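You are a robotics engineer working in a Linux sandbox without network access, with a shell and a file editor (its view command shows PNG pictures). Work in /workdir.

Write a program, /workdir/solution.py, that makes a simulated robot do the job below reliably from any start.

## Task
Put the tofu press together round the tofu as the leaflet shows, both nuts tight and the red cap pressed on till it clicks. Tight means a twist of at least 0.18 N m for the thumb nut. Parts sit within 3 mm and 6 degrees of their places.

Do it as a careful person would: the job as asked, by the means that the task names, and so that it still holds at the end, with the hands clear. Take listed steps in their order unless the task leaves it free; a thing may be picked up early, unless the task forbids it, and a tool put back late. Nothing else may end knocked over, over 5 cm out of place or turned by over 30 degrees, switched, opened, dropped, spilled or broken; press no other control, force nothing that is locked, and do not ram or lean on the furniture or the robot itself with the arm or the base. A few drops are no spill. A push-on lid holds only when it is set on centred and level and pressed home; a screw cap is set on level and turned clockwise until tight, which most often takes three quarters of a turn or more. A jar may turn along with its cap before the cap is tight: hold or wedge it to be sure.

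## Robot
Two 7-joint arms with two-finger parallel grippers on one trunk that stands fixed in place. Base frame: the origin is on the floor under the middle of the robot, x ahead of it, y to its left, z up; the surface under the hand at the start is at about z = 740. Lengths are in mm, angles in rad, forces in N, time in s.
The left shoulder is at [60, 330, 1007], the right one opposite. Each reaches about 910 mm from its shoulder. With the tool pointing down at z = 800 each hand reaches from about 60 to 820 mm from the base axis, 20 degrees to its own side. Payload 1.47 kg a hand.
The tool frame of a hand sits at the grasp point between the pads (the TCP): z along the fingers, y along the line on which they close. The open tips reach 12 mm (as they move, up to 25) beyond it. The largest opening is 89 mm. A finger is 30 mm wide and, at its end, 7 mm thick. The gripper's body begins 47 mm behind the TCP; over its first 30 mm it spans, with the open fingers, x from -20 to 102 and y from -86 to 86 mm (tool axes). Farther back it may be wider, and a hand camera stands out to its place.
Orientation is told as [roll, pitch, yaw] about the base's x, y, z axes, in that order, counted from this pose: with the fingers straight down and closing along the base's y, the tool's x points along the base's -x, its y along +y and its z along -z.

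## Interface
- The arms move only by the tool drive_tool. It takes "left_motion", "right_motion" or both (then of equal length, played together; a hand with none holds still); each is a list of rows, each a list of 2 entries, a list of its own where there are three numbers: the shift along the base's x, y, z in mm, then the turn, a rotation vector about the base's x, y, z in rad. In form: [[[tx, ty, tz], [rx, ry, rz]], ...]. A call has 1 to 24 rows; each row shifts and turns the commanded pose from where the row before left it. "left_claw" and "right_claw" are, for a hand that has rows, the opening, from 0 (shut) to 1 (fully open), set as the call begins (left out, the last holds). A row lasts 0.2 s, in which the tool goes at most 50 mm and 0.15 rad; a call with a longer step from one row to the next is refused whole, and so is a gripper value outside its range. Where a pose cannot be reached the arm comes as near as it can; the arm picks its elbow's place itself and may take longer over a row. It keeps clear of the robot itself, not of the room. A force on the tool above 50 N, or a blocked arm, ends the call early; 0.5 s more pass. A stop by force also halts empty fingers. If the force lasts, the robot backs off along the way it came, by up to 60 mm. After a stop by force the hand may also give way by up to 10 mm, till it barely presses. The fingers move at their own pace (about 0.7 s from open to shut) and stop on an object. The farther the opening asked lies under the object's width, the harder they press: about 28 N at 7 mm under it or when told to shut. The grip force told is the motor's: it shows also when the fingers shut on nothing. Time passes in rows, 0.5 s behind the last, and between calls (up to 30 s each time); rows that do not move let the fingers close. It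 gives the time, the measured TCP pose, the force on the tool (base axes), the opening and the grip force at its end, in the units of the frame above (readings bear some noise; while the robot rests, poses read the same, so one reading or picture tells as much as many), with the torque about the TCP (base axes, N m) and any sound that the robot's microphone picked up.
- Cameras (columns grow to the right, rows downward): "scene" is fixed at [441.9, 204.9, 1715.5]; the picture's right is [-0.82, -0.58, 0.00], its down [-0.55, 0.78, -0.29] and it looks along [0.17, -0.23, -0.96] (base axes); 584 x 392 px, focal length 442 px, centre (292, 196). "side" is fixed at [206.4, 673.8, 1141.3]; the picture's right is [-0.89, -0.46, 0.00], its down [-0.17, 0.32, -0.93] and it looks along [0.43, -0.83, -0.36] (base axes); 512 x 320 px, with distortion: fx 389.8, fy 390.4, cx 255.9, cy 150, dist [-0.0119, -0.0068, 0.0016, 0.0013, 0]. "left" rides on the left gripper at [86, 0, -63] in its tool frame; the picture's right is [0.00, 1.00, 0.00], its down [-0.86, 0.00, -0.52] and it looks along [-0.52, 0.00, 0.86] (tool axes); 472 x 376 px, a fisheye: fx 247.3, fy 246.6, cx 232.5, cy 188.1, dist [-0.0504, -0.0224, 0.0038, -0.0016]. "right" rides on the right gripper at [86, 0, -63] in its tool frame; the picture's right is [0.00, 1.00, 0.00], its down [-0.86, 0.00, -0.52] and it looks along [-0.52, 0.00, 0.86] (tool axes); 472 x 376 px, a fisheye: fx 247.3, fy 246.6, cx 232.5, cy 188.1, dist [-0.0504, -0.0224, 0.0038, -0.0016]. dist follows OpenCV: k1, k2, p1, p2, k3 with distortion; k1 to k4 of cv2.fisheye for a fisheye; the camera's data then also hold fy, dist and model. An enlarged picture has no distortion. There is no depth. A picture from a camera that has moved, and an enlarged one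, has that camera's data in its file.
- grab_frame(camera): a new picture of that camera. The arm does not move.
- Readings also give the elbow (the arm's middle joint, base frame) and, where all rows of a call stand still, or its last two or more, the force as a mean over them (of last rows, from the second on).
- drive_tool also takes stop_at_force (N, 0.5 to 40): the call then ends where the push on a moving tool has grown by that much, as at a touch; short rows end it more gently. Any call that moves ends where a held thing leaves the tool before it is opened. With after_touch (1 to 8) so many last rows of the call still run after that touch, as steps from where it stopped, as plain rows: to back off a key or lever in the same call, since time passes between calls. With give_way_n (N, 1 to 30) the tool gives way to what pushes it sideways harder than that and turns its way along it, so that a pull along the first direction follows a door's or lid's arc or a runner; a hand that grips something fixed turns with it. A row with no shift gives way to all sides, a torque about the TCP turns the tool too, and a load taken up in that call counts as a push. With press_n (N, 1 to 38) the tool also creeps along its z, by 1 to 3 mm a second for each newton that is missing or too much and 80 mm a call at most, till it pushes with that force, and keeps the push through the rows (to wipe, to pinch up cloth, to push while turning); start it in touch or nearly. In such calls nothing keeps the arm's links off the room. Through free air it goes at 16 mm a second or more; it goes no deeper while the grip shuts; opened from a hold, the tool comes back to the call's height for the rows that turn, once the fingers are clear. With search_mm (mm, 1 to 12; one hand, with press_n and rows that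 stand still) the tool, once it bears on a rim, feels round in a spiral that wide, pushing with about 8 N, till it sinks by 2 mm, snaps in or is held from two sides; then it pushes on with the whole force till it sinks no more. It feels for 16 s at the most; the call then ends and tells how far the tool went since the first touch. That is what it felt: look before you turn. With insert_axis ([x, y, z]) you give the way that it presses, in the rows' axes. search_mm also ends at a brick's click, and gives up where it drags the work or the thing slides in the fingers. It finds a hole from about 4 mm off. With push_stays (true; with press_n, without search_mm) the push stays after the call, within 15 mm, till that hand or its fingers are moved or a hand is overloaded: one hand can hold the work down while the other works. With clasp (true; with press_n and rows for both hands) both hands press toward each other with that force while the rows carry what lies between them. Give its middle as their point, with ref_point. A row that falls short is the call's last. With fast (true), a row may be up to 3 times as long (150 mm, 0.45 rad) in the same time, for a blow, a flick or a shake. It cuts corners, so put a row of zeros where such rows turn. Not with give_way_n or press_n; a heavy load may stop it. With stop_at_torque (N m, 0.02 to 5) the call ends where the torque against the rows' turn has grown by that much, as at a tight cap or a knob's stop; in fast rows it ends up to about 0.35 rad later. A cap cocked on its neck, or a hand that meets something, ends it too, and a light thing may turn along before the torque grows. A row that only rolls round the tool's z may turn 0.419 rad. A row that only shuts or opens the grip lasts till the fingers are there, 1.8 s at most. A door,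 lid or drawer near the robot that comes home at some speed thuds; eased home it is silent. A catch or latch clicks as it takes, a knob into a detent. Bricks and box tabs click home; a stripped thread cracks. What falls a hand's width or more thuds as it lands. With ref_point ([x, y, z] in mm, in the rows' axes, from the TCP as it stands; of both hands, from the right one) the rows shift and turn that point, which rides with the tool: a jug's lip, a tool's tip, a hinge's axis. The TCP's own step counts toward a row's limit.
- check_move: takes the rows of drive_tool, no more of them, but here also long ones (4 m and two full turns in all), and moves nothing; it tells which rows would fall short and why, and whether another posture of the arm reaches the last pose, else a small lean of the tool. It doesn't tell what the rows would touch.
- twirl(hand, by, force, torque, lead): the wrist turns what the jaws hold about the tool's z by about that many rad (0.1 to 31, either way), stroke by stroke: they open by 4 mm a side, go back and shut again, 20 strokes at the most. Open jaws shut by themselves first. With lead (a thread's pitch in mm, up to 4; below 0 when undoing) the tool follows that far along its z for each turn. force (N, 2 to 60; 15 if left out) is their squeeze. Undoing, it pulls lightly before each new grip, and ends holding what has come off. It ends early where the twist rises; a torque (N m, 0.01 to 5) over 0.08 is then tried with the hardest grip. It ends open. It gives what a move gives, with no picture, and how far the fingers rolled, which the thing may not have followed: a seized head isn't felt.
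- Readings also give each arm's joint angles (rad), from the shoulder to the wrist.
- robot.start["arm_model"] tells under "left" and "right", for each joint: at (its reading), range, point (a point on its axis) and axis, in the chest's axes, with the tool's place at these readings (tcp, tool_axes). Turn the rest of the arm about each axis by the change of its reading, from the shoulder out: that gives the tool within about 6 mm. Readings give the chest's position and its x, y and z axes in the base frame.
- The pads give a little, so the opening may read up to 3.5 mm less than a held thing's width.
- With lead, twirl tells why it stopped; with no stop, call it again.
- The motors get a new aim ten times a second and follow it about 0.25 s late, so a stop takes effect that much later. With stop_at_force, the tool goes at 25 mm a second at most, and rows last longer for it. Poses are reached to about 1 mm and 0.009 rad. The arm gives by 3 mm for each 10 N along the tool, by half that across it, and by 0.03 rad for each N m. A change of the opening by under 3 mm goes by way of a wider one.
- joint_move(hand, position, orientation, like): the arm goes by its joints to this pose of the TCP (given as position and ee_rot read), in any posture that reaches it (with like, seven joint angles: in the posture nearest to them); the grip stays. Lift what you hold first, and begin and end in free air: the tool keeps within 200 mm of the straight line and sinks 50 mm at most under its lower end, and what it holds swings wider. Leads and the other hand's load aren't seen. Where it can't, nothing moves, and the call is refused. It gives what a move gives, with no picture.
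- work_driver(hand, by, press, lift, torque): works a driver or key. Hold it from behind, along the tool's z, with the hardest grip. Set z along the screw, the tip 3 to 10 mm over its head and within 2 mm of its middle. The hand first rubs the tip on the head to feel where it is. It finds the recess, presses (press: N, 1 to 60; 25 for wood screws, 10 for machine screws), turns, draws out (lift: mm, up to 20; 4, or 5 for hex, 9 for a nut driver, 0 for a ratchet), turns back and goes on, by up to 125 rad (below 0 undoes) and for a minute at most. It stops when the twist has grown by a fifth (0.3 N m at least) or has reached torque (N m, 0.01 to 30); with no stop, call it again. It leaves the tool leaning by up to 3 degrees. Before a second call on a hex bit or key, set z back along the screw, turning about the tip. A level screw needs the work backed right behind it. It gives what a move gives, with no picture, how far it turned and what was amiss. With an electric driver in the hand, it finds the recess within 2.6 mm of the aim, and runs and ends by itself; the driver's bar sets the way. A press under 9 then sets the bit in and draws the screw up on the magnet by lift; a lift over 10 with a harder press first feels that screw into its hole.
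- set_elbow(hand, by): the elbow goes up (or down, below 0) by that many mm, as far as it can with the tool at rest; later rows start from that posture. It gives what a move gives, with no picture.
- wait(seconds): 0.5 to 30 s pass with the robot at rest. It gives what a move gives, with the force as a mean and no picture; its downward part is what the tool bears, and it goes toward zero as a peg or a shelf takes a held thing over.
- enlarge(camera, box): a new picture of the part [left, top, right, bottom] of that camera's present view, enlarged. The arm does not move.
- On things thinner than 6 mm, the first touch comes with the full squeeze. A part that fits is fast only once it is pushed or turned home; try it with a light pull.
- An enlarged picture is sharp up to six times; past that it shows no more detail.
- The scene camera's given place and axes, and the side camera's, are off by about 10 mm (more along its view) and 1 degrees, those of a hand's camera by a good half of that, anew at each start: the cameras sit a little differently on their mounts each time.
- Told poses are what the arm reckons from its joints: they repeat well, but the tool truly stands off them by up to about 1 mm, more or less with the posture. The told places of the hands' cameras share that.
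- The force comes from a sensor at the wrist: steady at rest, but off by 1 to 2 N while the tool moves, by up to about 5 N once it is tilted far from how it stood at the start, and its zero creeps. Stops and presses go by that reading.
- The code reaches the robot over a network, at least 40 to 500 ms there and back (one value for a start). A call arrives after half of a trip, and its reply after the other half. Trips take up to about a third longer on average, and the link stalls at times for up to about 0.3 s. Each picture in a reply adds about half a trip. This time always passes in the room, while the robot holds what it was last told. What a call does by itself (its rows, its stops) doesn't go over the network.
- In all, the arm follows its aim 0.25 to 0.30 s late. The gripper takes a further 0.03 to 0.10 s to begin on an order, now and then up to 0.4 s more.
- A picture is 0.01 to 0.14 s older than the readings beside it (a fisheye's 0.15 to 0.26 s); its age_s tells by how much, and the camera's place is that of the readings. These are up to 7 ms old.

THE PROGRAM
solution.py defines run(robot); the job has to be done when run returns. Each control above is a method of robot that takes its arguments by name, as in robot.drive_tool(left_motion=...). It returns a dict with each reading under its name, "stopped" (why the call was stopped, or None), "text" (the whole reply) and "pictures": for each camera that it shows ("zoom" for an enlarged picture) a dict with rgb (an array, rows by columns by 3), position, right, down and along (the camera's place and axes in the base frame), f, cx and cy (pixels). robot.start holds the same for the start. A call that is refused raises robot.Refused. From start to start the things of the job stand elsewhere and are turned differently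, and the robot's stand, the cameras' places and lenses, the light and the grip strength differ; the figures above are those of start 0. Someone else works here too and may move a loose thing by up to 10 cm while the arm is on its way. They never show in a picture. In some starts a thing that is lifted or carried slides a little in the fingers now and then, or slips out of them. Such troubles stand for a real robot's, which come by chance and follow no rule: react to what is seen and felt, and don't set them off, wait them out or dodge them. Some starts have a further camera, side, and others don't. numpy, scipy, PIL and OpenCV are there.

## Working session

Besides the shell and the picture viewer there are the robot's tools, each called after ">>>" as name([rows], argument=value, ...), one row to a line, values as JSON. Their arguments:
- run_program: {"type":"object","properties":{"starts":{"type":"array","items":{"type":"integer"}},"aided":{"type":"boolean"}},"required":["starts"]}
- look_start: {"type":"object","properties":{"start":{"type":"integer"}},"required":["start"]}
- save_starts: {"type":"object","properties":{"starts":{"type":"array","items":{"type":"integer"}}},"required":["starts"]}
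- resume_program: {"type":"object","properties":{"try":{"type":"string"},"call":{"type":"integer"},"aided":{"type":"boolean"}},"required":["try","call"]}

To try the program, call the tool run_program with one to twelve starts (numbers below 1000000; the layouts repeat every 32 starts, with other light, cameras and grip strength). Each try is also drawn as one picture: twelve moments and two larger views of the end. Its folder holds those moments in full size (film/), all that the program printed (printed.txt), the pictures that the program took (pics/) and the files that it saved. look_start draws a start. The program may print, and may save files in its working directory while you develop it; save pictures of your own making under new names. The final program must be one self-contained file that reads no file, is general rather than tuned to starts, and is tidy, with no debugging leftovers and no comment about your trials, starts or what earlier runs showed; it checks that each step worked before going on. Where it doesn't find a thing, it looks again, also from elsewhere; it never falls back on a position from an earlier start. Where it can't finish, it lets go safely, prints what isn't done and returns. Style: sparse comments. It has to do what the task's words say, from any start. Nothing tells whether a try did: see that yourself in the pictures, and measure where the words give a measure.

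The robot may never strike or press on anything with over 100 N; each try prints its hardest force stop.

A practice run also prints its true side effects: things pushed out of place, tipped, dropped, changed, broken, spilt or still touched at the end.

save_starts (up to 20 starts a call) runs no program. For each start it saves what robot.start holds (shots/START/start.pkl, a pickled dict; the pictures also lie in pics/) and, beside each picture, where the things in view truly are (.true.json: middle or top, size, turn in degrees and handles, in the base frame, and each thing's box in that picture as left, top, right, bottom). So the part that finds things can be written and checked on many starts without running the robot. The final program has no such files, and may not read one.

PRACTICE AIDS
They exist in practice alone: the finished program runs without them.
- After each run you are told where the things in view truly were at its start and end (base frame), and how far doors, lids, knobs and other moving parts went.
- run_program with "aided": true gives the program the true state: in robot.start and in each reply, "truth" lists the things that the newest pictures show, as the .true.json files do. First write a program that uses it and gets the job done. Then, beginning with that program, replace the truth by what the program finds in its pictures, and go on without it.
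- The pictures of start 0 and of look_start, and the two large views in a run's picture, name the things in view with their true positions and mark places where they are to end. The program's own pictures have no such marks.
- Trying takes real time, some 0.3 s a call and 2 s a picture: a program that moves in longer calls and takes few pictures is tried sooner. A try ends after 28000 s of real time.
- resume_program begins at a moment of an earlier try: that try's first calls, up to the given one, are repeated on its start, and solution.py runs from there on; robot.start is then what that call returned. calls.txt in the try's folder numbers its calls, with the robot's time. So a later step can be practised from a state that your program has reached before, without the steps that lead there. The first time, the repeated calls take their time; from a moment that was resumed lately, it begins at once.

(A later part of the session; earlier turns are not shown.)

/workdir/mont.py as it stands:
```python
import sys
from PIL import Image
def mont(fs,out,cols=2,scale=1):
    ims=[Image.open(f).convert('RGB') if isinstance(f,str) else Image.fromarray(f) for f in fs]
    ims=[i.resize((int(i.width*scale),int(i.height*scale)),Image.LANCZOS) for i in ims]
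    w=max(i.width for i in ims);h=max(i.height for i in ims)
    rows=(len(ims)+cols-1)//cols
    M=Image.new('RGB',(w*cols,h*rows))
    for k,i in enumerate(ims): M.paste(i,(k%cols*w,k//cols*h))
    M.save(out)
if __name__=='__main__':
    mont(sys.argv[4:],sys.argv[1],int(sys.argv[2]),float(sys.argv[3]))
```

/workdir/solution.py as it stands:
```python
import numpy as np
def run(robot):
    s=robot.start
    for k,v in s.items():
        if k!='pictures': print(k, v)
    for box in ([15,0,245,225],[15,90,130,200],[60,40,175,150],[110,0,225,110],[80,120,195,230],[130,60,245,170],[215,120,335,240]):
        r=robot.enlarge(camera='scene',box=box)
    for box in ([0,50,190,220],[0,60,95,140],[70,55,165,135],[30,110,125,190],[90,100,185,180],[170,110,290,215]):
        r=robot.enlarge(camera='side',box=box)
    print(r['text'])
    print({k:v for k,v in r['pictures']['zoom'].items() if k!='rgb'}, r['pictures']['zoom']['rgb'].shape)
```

View /workdir/t/a.png

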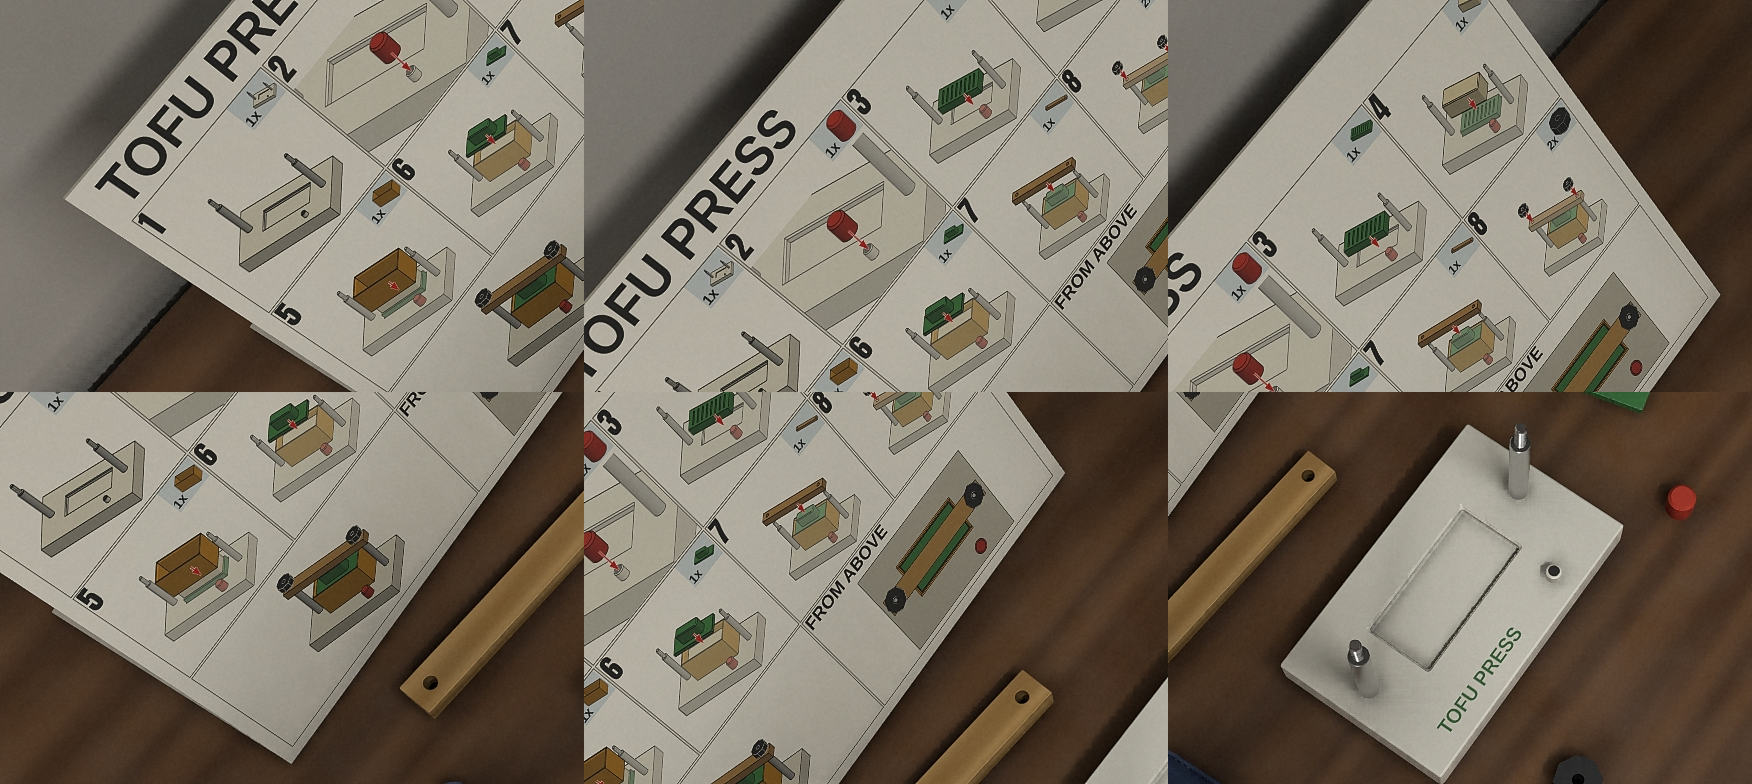

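View /workdir/t/b.png

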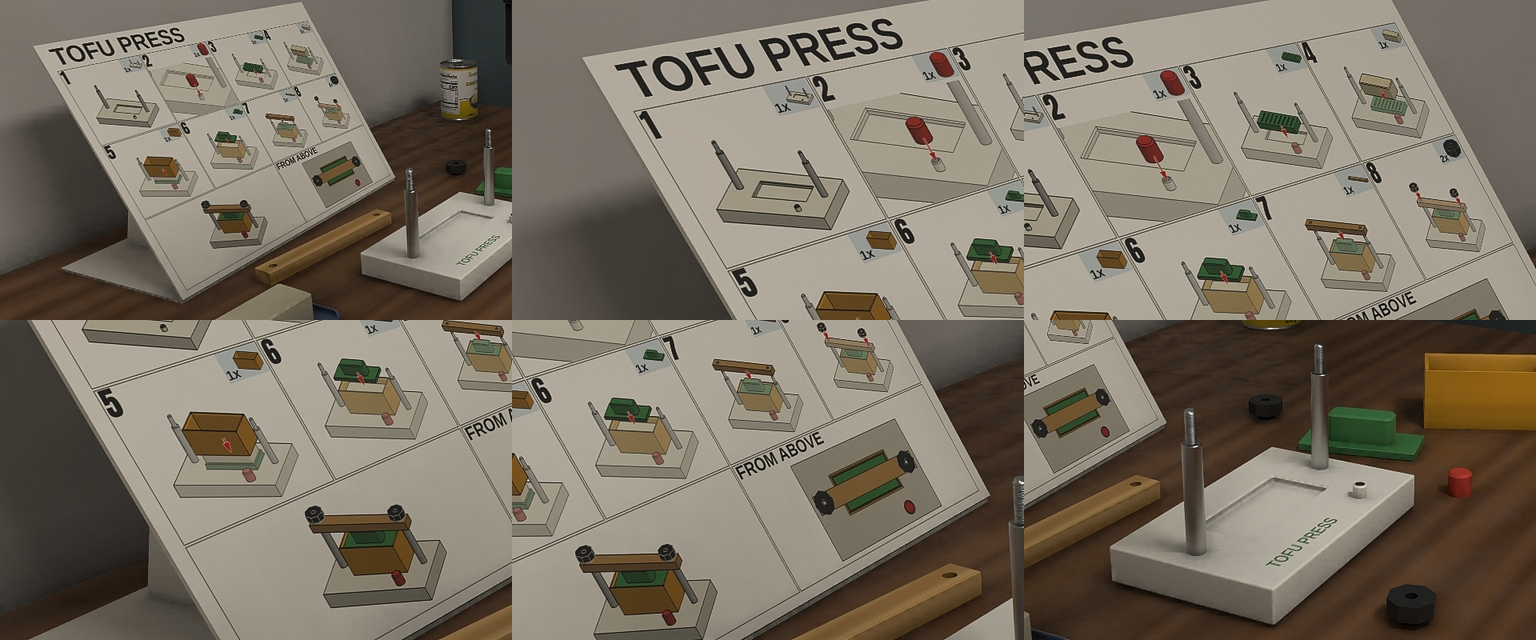

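```bash
cd /workdir; python3 mont.py t/a.png 3 1 shots/{1,2,3,4,5,6,7,8,9}/pics/000_scene.png; python3 mont.py t/b.png 3 1 shots/{10,11,12,13,14,15}/pics/000_scene.png
python3 - <<'E'
import json,pickle,glob
for s in range(16):
    d=pickle.load(open(f'shots/{s}/start.pkl','rb'))
    T={}
    for f in glob.glob(f'shots/{s}/pics/*.true.json'):
        for t in json.load(open(f))['things']:
            T[(t['name'],tuple(t['centre']))]=t
    print('---',s,list(d['pictures']),d['left_position'],d['right_position'],d['left_ee_rot'],d['right_ee_rot'],d['chest position'])
    for c,p in d['pictures'].items(): print('   ',c,p['rgb'].shape,p['position'],p['f'],p.get('model'))
    for k in sorted(T): t=T[k]; print('  ',t['name'],t['centre'],t['size'],t['yaw'],t['foot_top_z'],{a:b for a,b in t.items() if a not in('name','centre','size','yaw','foot_top_z','box','tilt')} or '')
E
```

```text
--- 0 ['scene', 'right', 'left', 'side'] [421.6, 190.4, 1053.6] [572.5, -236.2, 995.6] [0.0, 0.0, 0.0] [0.0, 0.0, -0.002] [-0.0, 0.0, 1006.9]
    scene (392, 584, 3) [ 441.9  204.9 1715.5] 442.4 None
    right (376, 472, 3) [ 486.  -235.7 1058.9] 247.3 fisheye
    left (376, 472, 3) [ 335.9  190.6 1117.3] 247.3 fisheye
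    side (320, 512, 3) [ 206.4  673.8 1141.3] 389.8 radial
   cross bar [792.0, 43.0, 748.0] [206.0, 26.0, 16.0] 86.0 [740.0, 756.0] 
   drain grid [537.0, 242.0, 748.0] [108.0, 49.0, 16.0] 60.0 [740.0, 756.0] 
   firm tofu block [707.0, 241.0, 762.0] [104.0, 45.0, 36.0] -91.0 [744.0, 780.0] 
   press base [645.0, -30.0, 807.0] [220.0, 135.0, 135.0] -90.0 [740.0, 875.0] 
   press plate [678.0, -241.0, 757.0] [108.0, 49.0, 34.0] 13.0 [740.0, 774.0] 
   spout cap [557.0, -185.0, 750.0] [20.0, 20.0, 20.0] -173.0 [740.0, 760.0] 
   thumb nut [503.0, 26.0, 749.0] [34.0, 34.0, 18.0] -142.0 [740.0, 758.0] 
   thumb nut [799.0, -270.0, 749.0] [34.0, 34.0, 18.0] -136.0 [740.0, 758.0] 
   tofu dish [707.0, 241.0, 745.0] [150.0, 95.0, 10.0] -88.0 [740.0, 750.0] 
   tofu mould [608.0, -365.0, 769.0] [117.0, 58.0, 58.0] 25.0 [740.0, 798.0] 
--- 1 ['scene', 'right', 'left', 'side'] [417.5, 198.3, 1064.6] [362.7, -148.1, 1091.7] [-0.002, -0.002, 0.0] [0.0, 0.0, 0.0] [-0.1, -0.0, 1007.0]
    scene (392, 584, 3) [ 295.5  -84.7 1737.8] 440.8 None
    right (376, 472, 3) [ 276.7 -148.6 1155.3] 247.3 fisheye
    left (376, 472, 3) [ 330.6  198.9 1127.6] 247.3 fisheye
    side (320, 512, 3) [ 148.   804.6 1130.7] 418.4 radial
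   cross bar [799.0, 290.0, 748.0] [206.0, 26.0, 16.0] -98.0 [740.0, 756.0] 
   drain grid [563.0, 379.0, 748.0] [108.0, 49.0, 16.0] 118.0 [740.0, 756.0] 
   firm tofu block [498.0, 210.0, 758.0] [104.0, 45.0, 36.0] -93.0 [740.0, 776.0] 
   press base [639.0, 96.0, 807.0] [220.0, 135.0, 135.0] 94.0 [740.0, 875.0] 
   press plate [563.0, -132.0, 757.0] [108.0, 49.0, 34.0] 23.0 [740.0, 774.0] 
   spout cap [806.0, -1.0, 750.0] [20.0, 20.0, 20.0] 56.0 [740.0, 760.0] 
   thumb nut [425.0, 7.0, 749.0] [34.0, 34.0, 18.0] 28.0 [740.0, 758.0] 
   thumb nut [516.0, 92.0, 749.0] [34.0, 34.0, 18.0] 166.0 [740.0, 758.0] 
   tofu dish [695.0, 310.0, 745.0] [150.0, 95.0, 10.0] -90.0 [740.0, 750.0] 
   tofu mould [659.0, -266.0, 769.0] [117.0, 58.0, 58.0] -5.0 [740.0, 798.0] 
--- 2 ['scene', 'right', 'left', 'side'] [412.3, 211.0, 1090.1] [454.0, -92.0, 1009.7] [0.0, -0.002, 0.002] [0.0, 0.0, 0.0] [-0.0, 0.0, 1007.0]
    scene (392, 584, 3) [ 299.    28.8 1854.9] 331.3 None
    right (376, 472, 3) [ 368.   -92.2 1073. ] 247.3 fisheye
    left (376, 472, 3) [ 325.8  210.1 1153.2] 247.3 fisheye
    side (320, 512, 3) [   2.9  839.7 1182.8] 445.3 radial
   cross bar [803.0, 109.0, 748.0] [206.0, 26.0, 16.0] -99.0 [740.0, 756.0] 
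   drain grid [507.0, 45.0, 748.0] [108.0, 49.0, 16.0] -90.0 [740.0, 756.0] 
   firm tofu block [733.0, 458.0, 758.0] [104.0, 45.0, 36.0] 158.0 [740.0, 776.0] 
   press base [685.0, 96.0, 807.0] [220.0, 135.0, 135.0] -90.0 [740.0, 875.0] 
   press plate [720.0, -319.0, 757.0] [108.0, 49.0, 34.0] -180.0 [740.0, 774.0] 
   spout cap [373.0, -111.0, 750.0] [20.0, 20.0, 20.0] -90.0 [740.0, 760.0] 
   thumb nut [416.0, 297.0, 749.0] [34.0, 34.0, 18.0] 107.0 [740.0, 758.0] 
   thumb nut [707.0, -80.0, 749.0] [34.0, 34.0, 18.0] 140.0 [740.0, 758.0] 
   tofu mould [706.0, -197.0, 769.0] [117.0, 58.0, 58.0] -97.0 [740.0, 798.0] 
--- 3 ['scene', 'right', 'left', 'side'] [399.5, 233.8, 1052.0] [387.4, -560.5, 1091.5] [0.002, -0.002, 0.002] [0.0, 0.0, 0.0] [-0.1, -0.1, 1006.9]
    scene (392, 584, 3) [ 288.3 -164.7 1863.5] 456.1 None
    right (376, 472, 3) [ 300.5 -560.9 1155.1] 247.3 fisheye
    left (376, 472, 3) [ 313.3  234.2 1115.1] 247.3 fisheye
    side (320, 512, 3) [ 401.1  846.4 1228.5] 396.7 radial
   cross bar [711.0, -147.0, 748.0] [206.0, 26.0, 16.0] -77.0 [740.0, 756.0] 
   drain grid [424.0, 209.0, 748.0] [108.0, 49.0, 16.0] -157.0 [740.0, 756.0] 
   firm tofu block [624.0, 371.0, 758.0] [104.0, 45.0, 36.0] 154.0 [740.0, 776.0] 
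   press base [522.0, -9.0, 807.0] [220.0, 135.0, 135.0] -135.0 [740.0, 875.0] 
   press plate [773.0, 56.0, 757.0] [108.0, 49.0, 34.0] 174.0 [740.0, 774.0] 
   spout cap [599.0, -222.0, 750.0] [20.0, 20.0, 20.0] -145.0 [740.0, 760.0] 
   thumb nut [489.0, 296.0, 749.0] [34.0, 34.0, 18.0] -15.0 [740.0, 758.0] 
   thumb nut [900.0, -193.0, 749.0] [34.0, 34.0, 18.0] 81.0 [740.0, 758.0] 
   tofu dish [695.0, 210.0, 745.0] [150.0, 95.0, 10.0] -90.0 [740.0, 750.0] 
   tofu mould [415.0, -279.0, 769.0] [117.0, 58.0, 58.0] -118.0 [740.0, 798.0] 
--- 4 ['scene', 'right', 'left', 'side'] [361.3, 151.2, 1087.6] [424.9, -183.8, 1077.0] [0.0, 0.0, 0.002] [0.0, -0.002, 0.002] [-0.0, -0.1, 1007.0]
    scene (392, 584, 3) [ 444.4  249.5 1741.2] 381.3 None
    right (376, 472, 3) [ 337.9 -183.7 1140.3] 247.3 fisheye
    left (376, 472, 3) [ 274.9  151.5 1150.9] 247.3 fisheye
    side (320, 512, 3) [ 215.7  670.6 1276.9] 358.8 radial
   cross bar [476.0, 15.0, 748.0] [206.0, 26.0, 16.0] -146.0 [740.0, 756.0] 
   drain grid [383.0, 212.0, 748.0] [108.0, 49.0, 16.0] -138.0 [740.0, 756.0] 
   firm tofu block [659.0, 255.0, 762.0] [104.0, 45.0, 36.0] -89.0 [744.0, 780.0] 
   press base [709.0, -22.0, 807.0] [220.0, 135.0, 135.0] -11.0 [740.0, 875.0] 
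   press plate [669.0, -324.0, 757.0] [108.0, 49.0, 34.0] 114.0 [740.0, 774.0] 
   spout cap [569.0, -306.0, 750.0] [20.0, 20.0, 20.0] 116.0 [740.0, 760.0] 
   thumb nut [761.0, 174.0, 749.0] [34.0, 34.0, 18.0] 176.0 [740.0, 758.0] 
   thumb nut [803.0, -206.0, 749.0] [34.0, 34.0, 18.0] 101.0 [740.0, 758.0] 
   tofu mould [386.0, -160.0, 769.0] [117.0, 58.0, 58.0] -173.0 [740.0, 798.0] 
--- 5 ['scene', 'right', 'left', 'side'] [440.1, 141.4, 1030.8] [436.0, -157.1, 1005.7] [0.003, 0.0, 0.0] [-0.002, -0.001, 0.0] [0.0, -0.0, 1007.0]
    scene (392, 584, 3) [ 365.9  253.7 1836.7] 365.0 None
    right (376, 472, 3) [ 350.1 -157.3 1069.2] 247.3 fisheye
    left (376, 472, 3) [ 353.8  140.8 1094.1] 247.3 fisheye
    side (320, 512, 3) [ 196.4 1141.1 1434.9] 445.3 radial
   cross bar [464.0, -54.0, 748.0] [206.0, 26.0, 16.0] 35.0 [740.0, 756.0] 
   drain grid [487.0, 212.0, 748.0] [108.0, 49.0, 16.0] 161.0 [740.0, 756.0] 
   firm tofu block [604.0, 372.0, 758.0] [104.0, 45.0, 36.0] 78.0 [740.0, 776.0] 
   press base [676.0, -27.0, 807.0] [220.0, 135.0, 135.0] -76.0 [740.0, 875.0] 
   press plate [678.0, -427.0, 757.0] [108.0, 49.0, 34.0] -73.0 [740.0, 774.0] 
   spout cap [505.0, -239.0, 750.0] [20.0, 20.0, 20.0] -131.0 [740.0, 760.0] 
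   thumb nut [421.0, 306.0, 749.0] [34.0, 34.0, 18.0] -39.0 [740.0, 758.0] 
   thumb nut [772.0, -272.0, 749.0] [34.0, 34.0, 18.0] -17.0 [740.0, 758.0] 
   tofu dish [695.0, 210.0, 745.0] [150.0, 95.0, 10.0] -90.0 [740.0, 750.0] 
   tofu mould [612.0, -275.0, 769.0] [117.0, 58.0, 58.0] 137.0 [740.0, 798.0] 
--- 6 ['scene', 'right', 'left', 'side'] [377.0, 104.3, 1068.8] [359.5, -290.2, 1085.3] [0.002, 0.002, 0.002] [0.002, 0.0, 0.002] [-0.2, 0.1, 1007.1]
    scene (392, 584, 3) [ 339.  -279.1 1861.2] 451.2 None
    right (376, 472, 3) [ 273.5 -290.1 1149.1] 247.3 fisheye
    left (376, 472, 3) [ 291.6  103.6 1132.2] 247.3 fisheye
    side (320, 512, 3) [ 204.8 1254.4 1205.1] 445.3 radial
   cross bar [765.0, -105.0, 748.0] [206.0, 26.0, 16.0] -90.0 [740.0, 756.0] 
   drain grid [559.0, 148.0, 748.0] [108.0, 49.0, 16.0] -100.0 [740.0, 756.0] 
   firm tofu block [716.0, 397.0, 758.0] [104.0, 45.0, 36.0] 86.0 [740.0, 776.0] 
   press base [545.0, -160.0, 807.0] [220.0, 135.0, 135.0] 142.0 [740.0, 875.0] 
   press plate [577.0, -355.0, 757.0] [108.0, 49.0, 34.0] -16.0 [740.0, 774.0] 
   spout cap [677.0, -409.0, 750.0] [20.0, 20.0, 20.0] -91.0 [740.0, 760.0] 
   thumb nut [539.0, 9.0, 749.0] [34.0, 34.0, 18.0] -125.0 [740.0, 758.0] 
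   thumb nut [793.0, -258.0, 749.0] [34.0, 34.0, 18.0] -40.0 [740.0, 758.0] 
   tofu mould [829.0, -416.0, 769.0] [117.0, 58.0, 58.0] -38.0 [740.0, 798.0] 
--- 7 ['scene', 'right', 'left', 'side'] [479.8, 264.1, 995.3] [419.0, -196.7, 1076.5] [-0.002, 0.0, 0.002] [0.0, 0.0, 0.0] [-0.0, -0.0, 1006.9]
    scene (392, 584, 3) [ 734.3   26.8 1877.6] 431.0 None
    right (376, 472, 3) [ 332.3 -196.6 1140.2] 247.3 fisheye
    left (376, 472, 3) [ 393.6  264.5 1058.4] 247.3 fisheye
    side (320, 512, 3) [ -31.1  679.4 1173.7] 445.3 radial
   cross bar [822.0, 155.0, 748.0] [206.0, 26.0, 16.0] -90.0 [740.0, 756.0] 
   drain grid [686.0, 112.0, 748.0] [108.0, 49.0, 16.0] 79.0 [740.0, 756.0] 
   firm tofu block [727.0, 421.0, 758.0] [104.0, 45.0, 36.0] 119.0 [740.0, 776.0] 
   press base [499.0, 4.0, 807.0] [220.0, 135.0, 135.0] -26.0 [740.0, 875.0] 
   press plate [681.0, -433.0, 757.0] [108.0, 49.0, 34.0] -64.0 [740.0, 774.0] 
   spout cap [669.0, -238.0, 750.0] [20.0, 20.0, 20.0] 156.0 [740.0, 760.0] 
   thumb nut [554.0, 265.0, 749.0] [34.0, 34.0, 18.0] 145.0 [740.0, 758.0] 
   thumb nut [766.0, -205.0, 749.0] [34.0, 34.0, 18.0] 42.0 [740.0, 758.0] 
   tofu dish [745.0, 260.0, 745.0] [150.0, 95.0, 10.0] -90.0 [740.0, 750.0] 
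   tofu mould [880.0, -298.0, 769.0] [117.0, 58.0, 58.0] 1.0 [740.0, 798.0] 
--- 8 ['scene', 'right', 'left', 'side'] [440.8, 141.6, 1032.9] [407.5, -218.0, 1064.9] [0.0, -0.001, 0.0] [0.0, -0.002, 0.005] [-0.0, 0.0, 1007.0]
    scene (392, 584, 3) [ 429.2 -137.1 1809.9] 478.1 None
    right (376, 472, 3) [ 321.3 -218.7 1128.2] 247.3 fisheye
    left (376, 472, 3) [ 354.   141.9 1096.2] 247.3 fisheye
    side (320, 512, 3) [  31.   627.4 1270.2] 441.1 radial
   cross bar [799.0, -68.0, 748.0] [206.0, 26.0, 16.0] 94.0 [740.0, 756.0] 
   drain grid [591.0, 260.0, 748.0] [108.0, 49.0, 16.0] 175.0 [740.0, 756.0] 
   firm tofu block [744.0, 142.0, 762.0] [104.0, 45.0, 36.0] -116.0 [744.0, 780.0] 
   press base [501.0, 19.0, 807.0] [220.0, 135.0, 135.0] 176.0 [740.0, 875.0] 
   press plate [650.0, -374.0, 757.0] [108.0, 49.0, 34.0] 141.0 [740.0, 774.0] 
   spout cap [773.0, -241.0, 750.0] [20.0, 20.0, 20.0] -86.0 [740.0, 760.0] 
   thumb nut [575.0, 367.0, 749.0] [34.0, 34.0, 18.0] 51.0 [740.0, 758.0] 
   thumb nut [657.0, -229.0, 749.0] [34.0, 34.0, 18.0] -135.0 [740.0, 758.0] 
   tofu dish [744.0, 142.0, 745.0] [150.0, 95.0, 10.0] -113.0 [740.0, 750.0] 
   tofu mould [539.0, -143.0, 769.0] [117.0, 58.0, 58.0] 153.0 [740.0, 798.0] 
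--- 9 ['scene', 'right', 'left', 'side'] [417.0, 201.2, 1068.7] [445.2, -126.3, 1046.6] [0.0, -0.002, 0.002] [0.0, 0.0, 0.0] [0.2, 0.2, 1007.0]
    scene (392, 584, 3) [ 273.5  276.7 2146.4] 538.5 None
    right (376, 472, 3) [ 358.4 -126.8 1110.5] 247.3 fisheye
    left (376, 472, 3) [ 330.5  201.8 1131.7] 247.3 fisheye
    side (320, 512, 3) [ 414.4  906.2 1261.3] 376.5 radial
   cross bar [803.0, 52.0, 748.0] [206.0, 26.0, 16.0] 90.0 [740.0, 756.0] 
   drain grid [483.0, 343.0, 748.0] [108.0, 49.0, 16.0] 121.0 [740.0, 756.0] 
   firm tofu block [676.0, 467.0, 758.0] [104.0, 45.0, 36.0] -46.0 [740.0, 776.0] 
   press base [603.0, 49.0, 807.0] [220.0, 135.0, 135.0] 24.0 [740.0, 875.0] 
   press plate [711.0, -171.0, 757.0] [108.0, 49.0, 34.0] -170.0 [740.0, 774.0] 
   spout cap [479.0, -234.0, 750.0] [20.0, 20.0, 20.0] 111.0 [740.0, 760.0] 
   thumb nut [601.0, 337.0, 749.0] [34.0, 34.0, 18.0] -34.0 [740.0, 758.0] 
   thumb nut [652.0, -385.0, 749.0] [34.0, 34.0, 18.0] -14.0 [740.0, 758.0] 
   tofu dish [695.0, 310.0, 745.0] [150.0, 95.0, 10.0] -90.0 [740.0, 750.0] 
   tofu mould [427.0, -145.0, 769.0] [117.0, 58.0, 58.0] 170.0 [740.0, 798.0] 
--- 10 ['scene', 'right', 'left', 'side'] [374.9, 114.1, 1071.8] [364.5, -143.8, 1090.3] [0.0, 0.0, 0.002] [0.0, 0.0, 0.0] [-0.1, -0.1, 1006.8]
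    scene (392, 584, 3) [ 491.2  146.7 1771.3] 341.4 None
    right (376, 472, 3) [ 278.4 -143.6 1153.9] 247.3 fisheye
    left (376, 472, 3) [ 289.   113.3 1135.1] 247.3 fisheye
    side (320, 512, 3) [ 304.8  688.7 1257.6] 393.7 radial
   cross bar [802.0, -23.0, 748.0] [206.0, 26.0, 16.0] -101.0 [740.0, 756.0] 
   drain grid [451.0, 186.0, 748.0] [108.0, 49.0, 16.0] -35.0 [740.0, 756.0] 
   firm tofu block [837.0, 232.0, 758.0] [104.0, 45.0, 36.0] -109.0 [740.0, 776.0] 
   press base [601.0, 8.0, 807.0] [220.0, 135.0, 135.0] -154.0 [740.0, 875.0] 
   press plate [766.0, -283.0, 757.0] [108.0, 49.0, 34.0] 172.0 [740.0, 774.0] 
   spout cap [765.0, -429.0, 750.0] [20.0, 20.0, 20.0] -1.0 [740.0, 760.0] 
   thumb nut [604.0, 300.0, 749.0] [34.0, 34.0, 18.0] -45.0 [740.0, 758.0] 
   thumb nut [609.0, -401.0, 749.0] [34.0, 34.0, 18.0] 5.0 [740.0, 758.0] 
   tofu mould [600.0, -222.0, 769.0] [117.0, 58.0, 58.0] -116.0 [740.0, 798.0] 
--- 11 ['scene', 'right', 'left', 'side'] [395.9, 239.9, 1043.9] [442.6, -135.4, 1060.4] [0.002, 0.002, 0.0] [0.0, 0.0, 0.0] [-0.1, 0.0, 1007.0]
    scene (392, 584, 3) [ 393.   195.4 1756.2] 398.1 None
    right (376, 472, 3) [ 355.8 -135.3 1124. ] 247.3 fisheye
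    left (376, 472, 3) [ 309.6  240.4 1107.7] 247.3 fisheye
    side (320, 512, 3) [ 181.1  722.7 1249.4] 371.9 radial
   cross bar [761.0, 68.0, 748.0] [206.0, 26.0, 16.0] -94.0 [740.0, 756.0] 
   drain grid [480.0, 324.0, 748.0] [108.0, 49.0, 16.0] 137.0 [740.0, 756.0] 
   firm tofu block [491.0, 183.0, 758.0] [104.0, 45.0, 36.0] 69.0 [740.0, 776.0] 
   press base [639.0, 77.0, 807.0] [220.0, 135.0, 135.0] -85.0 [740.0, 875.0] 
   press plate [547.0, -316.0, 757.0] [108.0, 49.0, 34.0] 47.0 [740.0, 774.0] 
   spout cap [640.0, -128.0, 750.0] [20.0, 20.0, 20.0] -35.0 [740.0, 760.0] 
   thumb nut [501.0, -146.0, 749.0] [34.0, 34.0, 18.0] 59.0 [740.0, 758.0] 
   thumb nut [595.0, 267.0, 749.0] [34.0, 34.0, 18.0] 85.0 [740.0, 758.0] 
   tofu dish [695.0, 310.0, 745.0] [150.0, 95.0, 10.0] -90.0 [740.0, 750.0] 
   tofu mould [732.0, -247.0, 769.0] [117.0, 58.0, 58.0] -167.0 [740.0, 798.0] 
--- 12 ['scene', 'right', 'left', 'side'] [425.2, 183.4, 1064.9] [419.9, -194.8, 1036.9] [0.0, -0.002, 0.002] [-0.002, -0.002, 0.002] [-0.0, -0.0, 1007.0]
    scene (392, 584, 3) [ 399.6   49.3 1771.7] 376.7 None
    right (376, 472, 3) [ 333.5 -194.4 1100.3] 247.3 fisheye
    left (376, 472, 3) [ 339.5  183.5 1128.2] 247.3 fisheye
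    side (320, 512, 3) [ 128.8  685.2 1123.4] 445.3 radial
   cross bar [764.0, -14.0, 748.0] [206.0, 26.0, 16.0] -82.0 [740.0, 756.0] 
   drain grid [397.0, 172.0, 748.0] [108.0, 49.0, 16.0] -161.0 [740.0, 756.0] 
   firm tofu block [597.0, 232.0, 758.0] [104.0, 45.0, 36.0] -91.0 [740.0, 776.0] 
   press base [615.0, -10.0, 807.0] [220.0, 135.0, 135.0] -93.0 [740.0, 875.0] 
   press plate [668.0, -236.0, 757.0] [108.0, 49.0, 34.0] -79.0 [740.0, 774.0] 
   spout cap [780.0, -206.0, 750.0] [20.0, 20.0, 20.0] -140.0 [740.0, 760.0] 
   thumb nut [490.0, 38.0, 749.0] [34.0, 34.0, 18.0] 174.0 [740.0, 758.0] 
   thumb nut [525.0, -206.0, 749.0] [34.0, 34.0, 18.0] 87.0 [740.0, 758.0] 
   tofu dish [695.0, 210.0, 745.0] [150.0, 95.0, 10.0] -90.0 [740.0, 750.0] 
   tofu mould [756.0, -310.0, 769.0] [117.0, 58.0, 58.0] -93.0 [740.0, 798.0] 
--- 13 ['scene', 'right', 'left', 'side'] [447.8, 117.1, 1053.6] [395.4, -240.6, 1095.0] [0.0, 0.0, 0.0] [-0.002, 0.0, 0.002] [0.1, -0.0, 1007.0]
    scene (392, 584, 3) [ 162.9 -377.4 2135.8] 538.5 None
    right (376, 472, 3) [ 308.7 -240.7 1158.7] 247.3 fisheye
    left (376, 472, 3) [ 361.1  117.7 1116.8] 247.3 fisheye
    side (320, 512, 3) [  18.5  590.8 1129.3] 445.3 radial
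   cross bar [838.0, -101.0, 748.0] [206.0, 26.0, 16.0] -92.0 [740.0, 756.0] 
   drain grid [526.0, 210.0, 748.0] [108.0, 49.0, 16.0] -163.0 [740.0, 756.0] 
   firm tofu block [567.0, 99.0, 758.0] [104.0, 45.0, 36.0] 109.0 [740.0, 776.0] 
   press base [707.0, -112.0, 807.0] [220.0, 135.0, 135.0] -82.0 [740.0, 875.0] 
   press plate [500.0, -43.0, 757.0] [108.0, 49.0, 34.0] 98.0 [740.0, 774.0] 
   spout cap [770.0, -299.0, 750.0] [20.0, 20.0, 20.0] -171.0 [740.0, 760.0] 
   thumb nut [457.0, -301.0, 749.0] [34.0, 34.0, 18.0] -134.0 [740.0, 758.0] 
   thumb nut [658.0, 267.0, 749.0] [34.0, 34.0, 18.0] -60.0 [740.0, 758.0] 
   tofu dish [745.0, 160.0, 745.0] [150.0, 95.0, 10.0] -90.0 [740.0, 750.0] 
   tofu mould [714.0, -543.0, 769.0] [117.0, 58.0, 58.0] 156.0 [740.0, 798.0] 
--- 14 ['scene', 'right', 'left', 'side'] [437.9, 231.5, 1055.9] [495.3, -247.0, 1007.1] [-0.002, 0.0, 0.0] [0.0, 0.0, 0.0] [0.2, 0.0, 1007.0]
    scene (392, 584, 3) [ 400.4 -107.1 1821.5] 406.2 None
    right (376, 472, 3) [ 408.2 -246.8 1070.8] 247.3 fisheye
    left (376, 472, 3) [ 352.1  231.7 1119.1] 247.3 fisheye
    side (320, 512, 3) [  98.3 1116.7 1337.9] 445.3 radial
   cross bar [793.0, 153.0, 748.0] [206.0, 26.0, 16.0] -76.0 [740.0, 756.0] 
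   drain grid [535.0, 190.0, 748.0] [108.0, 49.0, 16.0] 28.0 [740.0, 756.0] 
   firm tofu block [678.0, 338.0, 762.0] [104.0, 45.0, 36.0] -90.0 [744.0, 780.0] 
   press base [705.0, -111.0, 807.0] [220.0, 135.0, 135.0] 44.0 [740.0, 875.0] 
   press plate [421.0, -100.0, 757.0] [108.0, 49.0, 34.0] -83.0 [740.0, 774.0] 
   spout cap [799.0, -295.0, 750.0] [20.0, 20.0, 20.0] -50.0 [740.0, 760.0] 
   thumb nut [506.0, 312.0, 749.0] [34.0, 34.0, 18.0] -52.0 [740.0, 758.0] 
   thumb nut [711.0, -359.0, 749.0] [34.0, 34.0, 18.0] -115.0 [740.0, 758.0] 
   tofu dish [686.0, 330.0, 745.0] [150.0, 95.0, 10.0] -87.0 [740.0, 750.0] 
   tofu mould [487.0, -257.0, 769.0] [117.0, 58.0, 58.0] 100.0 [740.0, 798.0] 
--- 15 ['scene', 'right', 'left', 'side'] [371.3, 124.8, 1092.8] [405.9, -222.6, 1056.4] [-0.002, 0.0, 0.0] [0.0, 0.0, 0.0] [-0.0, -0.0, 1007.0]
    scene (392, 584, 3) [ 388.7 -202.3 1945.2] 463.1 None
    right (376, 472, 3) [ 319.2 -222.7 1120. ] 247.3 fisheye
    left (376, 472, 3) [ 285.3  125.5 1156.2] 247.3 fisheye
    side (320, 512, 3) [  36.   769.6 1301.3] 445.3 radial
   cross bar [850.0, 61.0, 748.0] [206.0, 26.0, 16.0] 82.0 [740.0, 756.0] 
   drain grid [585.0, 156.0, 748.0] [108.0, 49.0, 16.0] -17.0 [740.0, 756.0] 
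   firm tofu block [439.0, 248.0, 758.0] [104.0, 45.0, 36.0] -144.0 [740.0, 776.0] 
   press base [499.0, -93.0, 807.0] [220.0, 135.0, 135.0] -31.0 [740.0, 875.0] 
   press plate [744.0, -127.0, 757.0] [108.0, 49.0, 34.0] -129.0 [740.0, 774.0] 
   spout cap [646.0, -480.0, 750.0] [20.0, 20.0, 20.0] 60.0 [740.0, 760.0] 
   thumb nut [497.0, -289.0, 749.0] [34.0, 34.0, 18.0] 154.0 [740.0, 758.0] 
   thumb nut [712.0, 402.0, 749.0] [34.0, 34.0, 18.0] 127.0 [740.0, 758.0] 
   tofu mould [826.0, -487.0, 769.0] [117.0, 58.0, 58.0] -158.0 [740.0, 798.0] 
```

View /workdir/t/a.png

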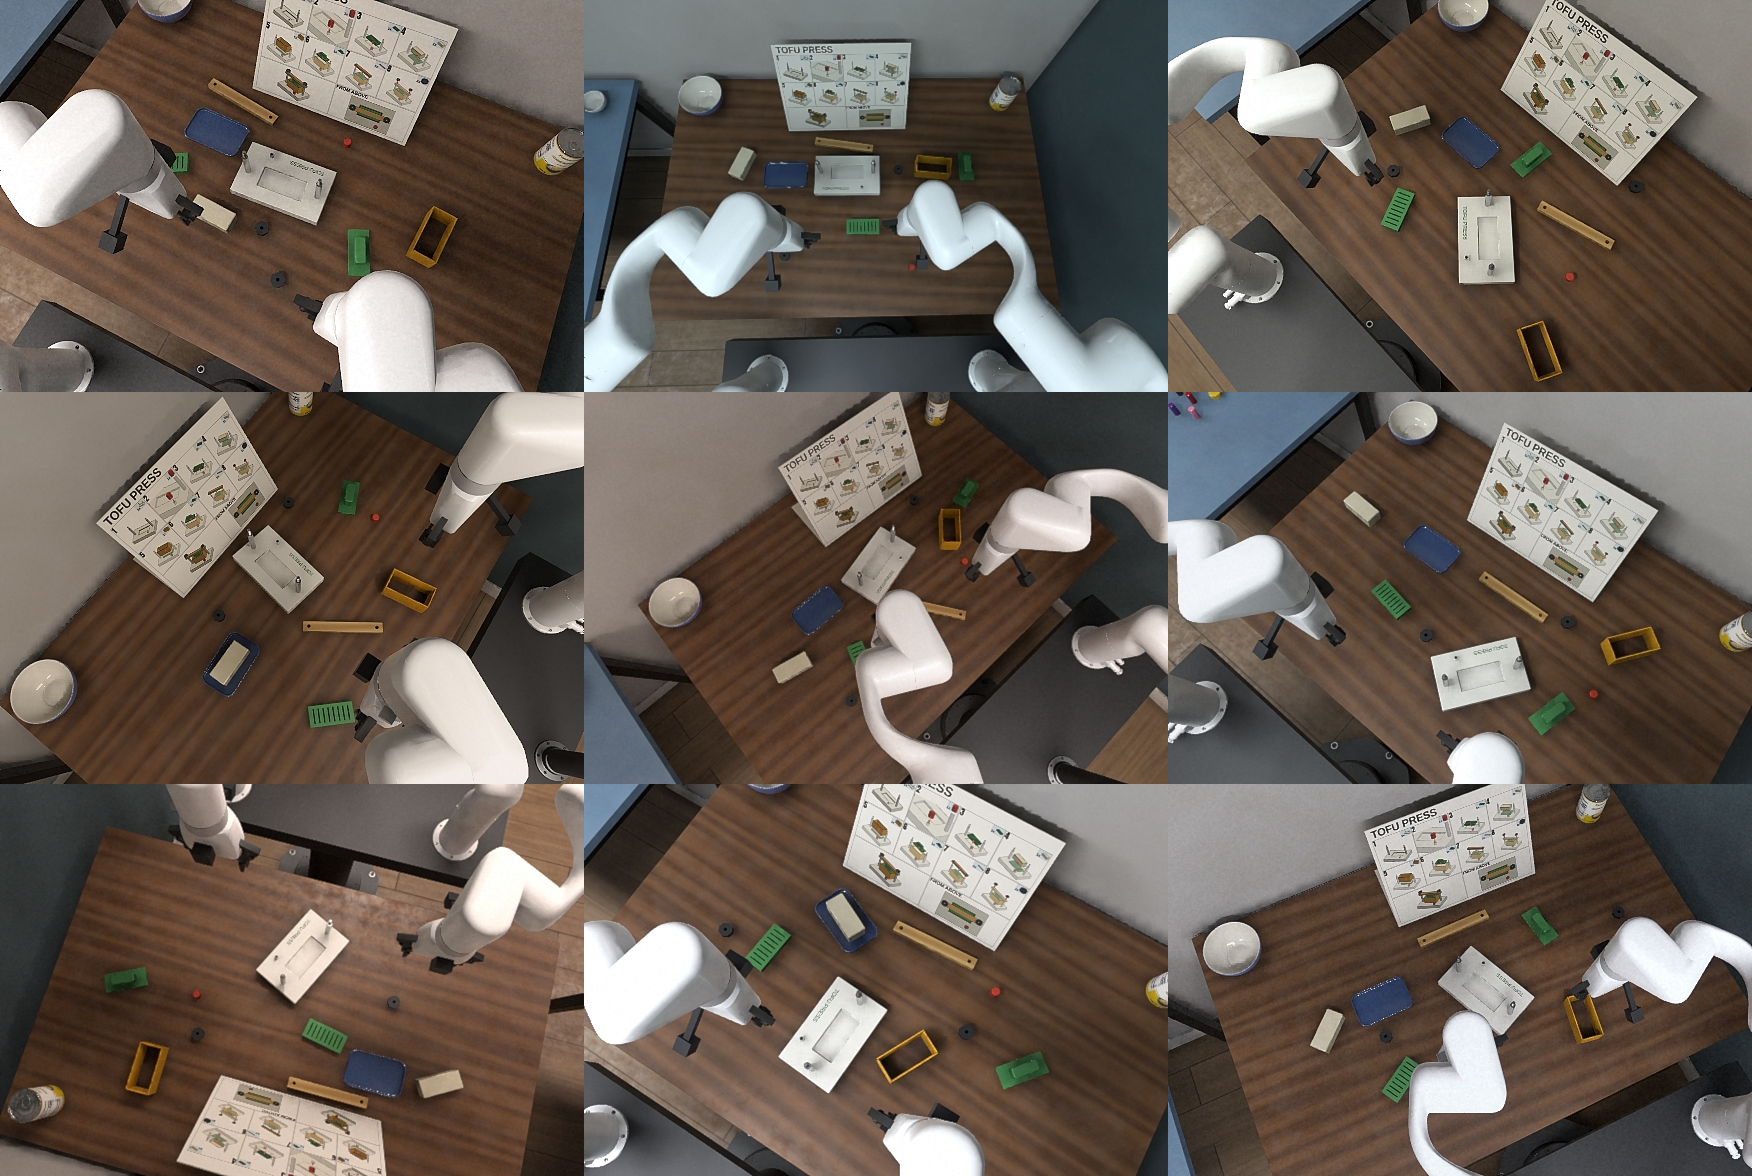

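View /workdir/t/b.png

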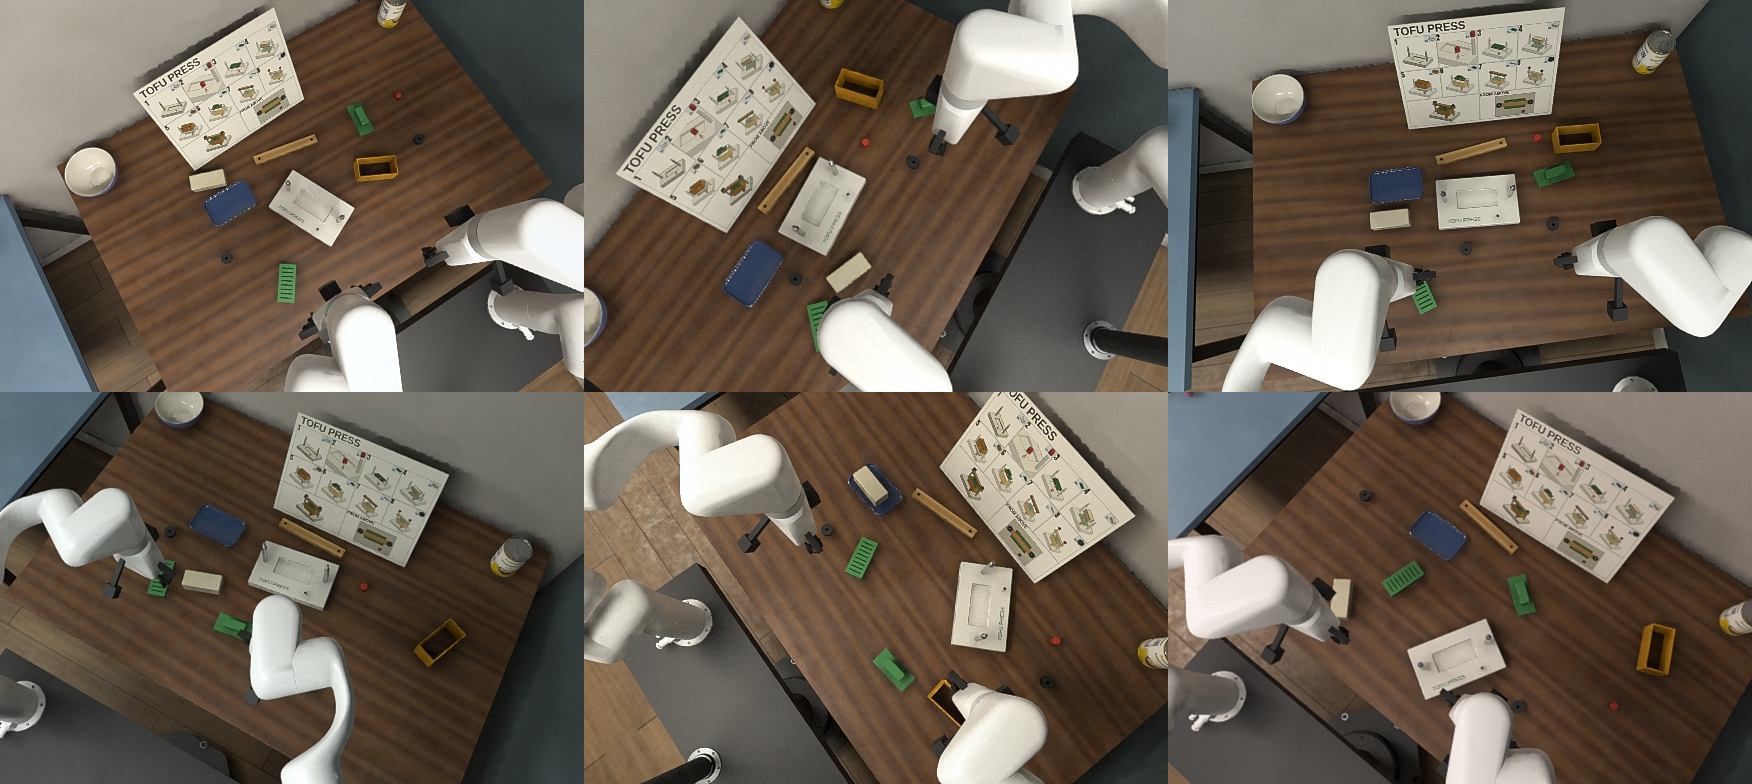

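```bash
cd /workdir; cat > lib0.py <<'E'
import numpy as np, pickle, time
from scipy.spatial.transform import Rotation as Ro
R0=np.diag([-1.,1,-1])
class B:
    def __init__(s,robot):
        s.r=robot; s.last=robot.start; s.log=[]
        s.cmd={h:s.pose(h) for h in('left','right')}
    def pose(s,h):
        return np.array(s.last[h+'_position'],float),Ro.from_euler('xyz',s.last[h+'_ee_rot'])
    def call(s,name,**k):
        r=getattr(s.r,name)(**k)
        if 'left_position' in r: s.last=r
        return r
    def move(s,h,p,rot=None,step=45,claw=None,hold=0,**k):
        p0,r0=s.pose(h)
        if rot is None: rot=r0
        elif not isinstance(rot,Ro): rot=Ro.from_euler('z',rot)
        d=np.array(p,float)-p0; w=(rot*r0.inv()).as_rotvec()
        n=max(1,int(np.ceil(max(np.linalg.norm(d)/step,np.linalg.norm(w)/0.14))))
        rows=[[list(d/n),list(w/n)]]*n+[[[0,0,0],[0,0,0]]]*hold
        for i in range(0,len(rows),24):
            a={h+'_motion':rows[i:i+24]}
            if claw is not None:a[h+'_claw']=claw
            r=s.call('drive_tool',**a,**k)
            if r['stopped']: break
        print(h,'to',np.round(p,1),'got',r[h+'_position'],r[h+'_ee_rot'],'F',r[h+'_wrist_force'],'w',r[h+'_width'],r[h+'_grasp_force'],r['stopped'],r['time_s'])
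        return r
    def shot(s,cam,box=None,tag=''):
        r=s.r.enlarge(camera=cam,box=box) if box else s.r.grab_frame(camera=cam)
        p=r['pictures']['zoom' if box else cam]
        s.log.append(dict(cam=cam,pic=p,tag=tag,box=box,state={k:v for k,v in s.last.items() if k not in('pictures','arm_model')},truth=r.get('truth')))
        return r
    def save(s): pickle.dump(s.log,open('log.pkl','wb'))
E
cat lib0.py > solution.py; cat >> solution.py <<'E'
def run(robot):
    b=B(robot)
    r=b.move('right',[400,-450,1050],0)
    print(r['text'],list(r),list(r['pictures']))
    c=np.array([645,-30,770.])
    for yaw,z,off,tilt in((0,1000,-90,0),(0,930,-30,0),(0.8,960,-60,0),(1.57,940,-40,0),(1.57,960,0,0.3),(2.4,960,-60,0),(3.1,940,-40,0),(1.5,1000,-40,0),(0.3,960,20,0.4)):
        rot=Ro.from_euler('z',yaw)*Ro.from_euler('y',tilt)
        p=c+Ro.from_euler('z',yaw).apply([off,0,0]);p[2]=z
        r=b.move('left',p,rot)
        print(r['left_joint angles'])
        r=b.shot('left')
        r2=b.shot('left',[96,76,376,300])
    print(r['text'],list(r)); print(r2['text'],list(r2),{k:v for k,v in r2['pictures']['zoom'].items() if k!='rgb'})
    r2=b.shot('left',[300,250,400,330]);print(r2['text'],{k:v for k,v in r2['pictures']['zoom'].items() if k!='rgb'})
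    r2=b.shot('left',[0,0,472,376]);print(r2['text'],{k:v for k,v in r2['pictures']['zoom'].items() if k!='rgb'})
    r=robot.check_move(left_motion=[[[300,0,-100],[0,0,0]],[[0,0,0],[0,0,-2]]]);print({k:v for k,v in r.items() if k!='truth'})
    b.save()
E
```

```text
(no output)
```

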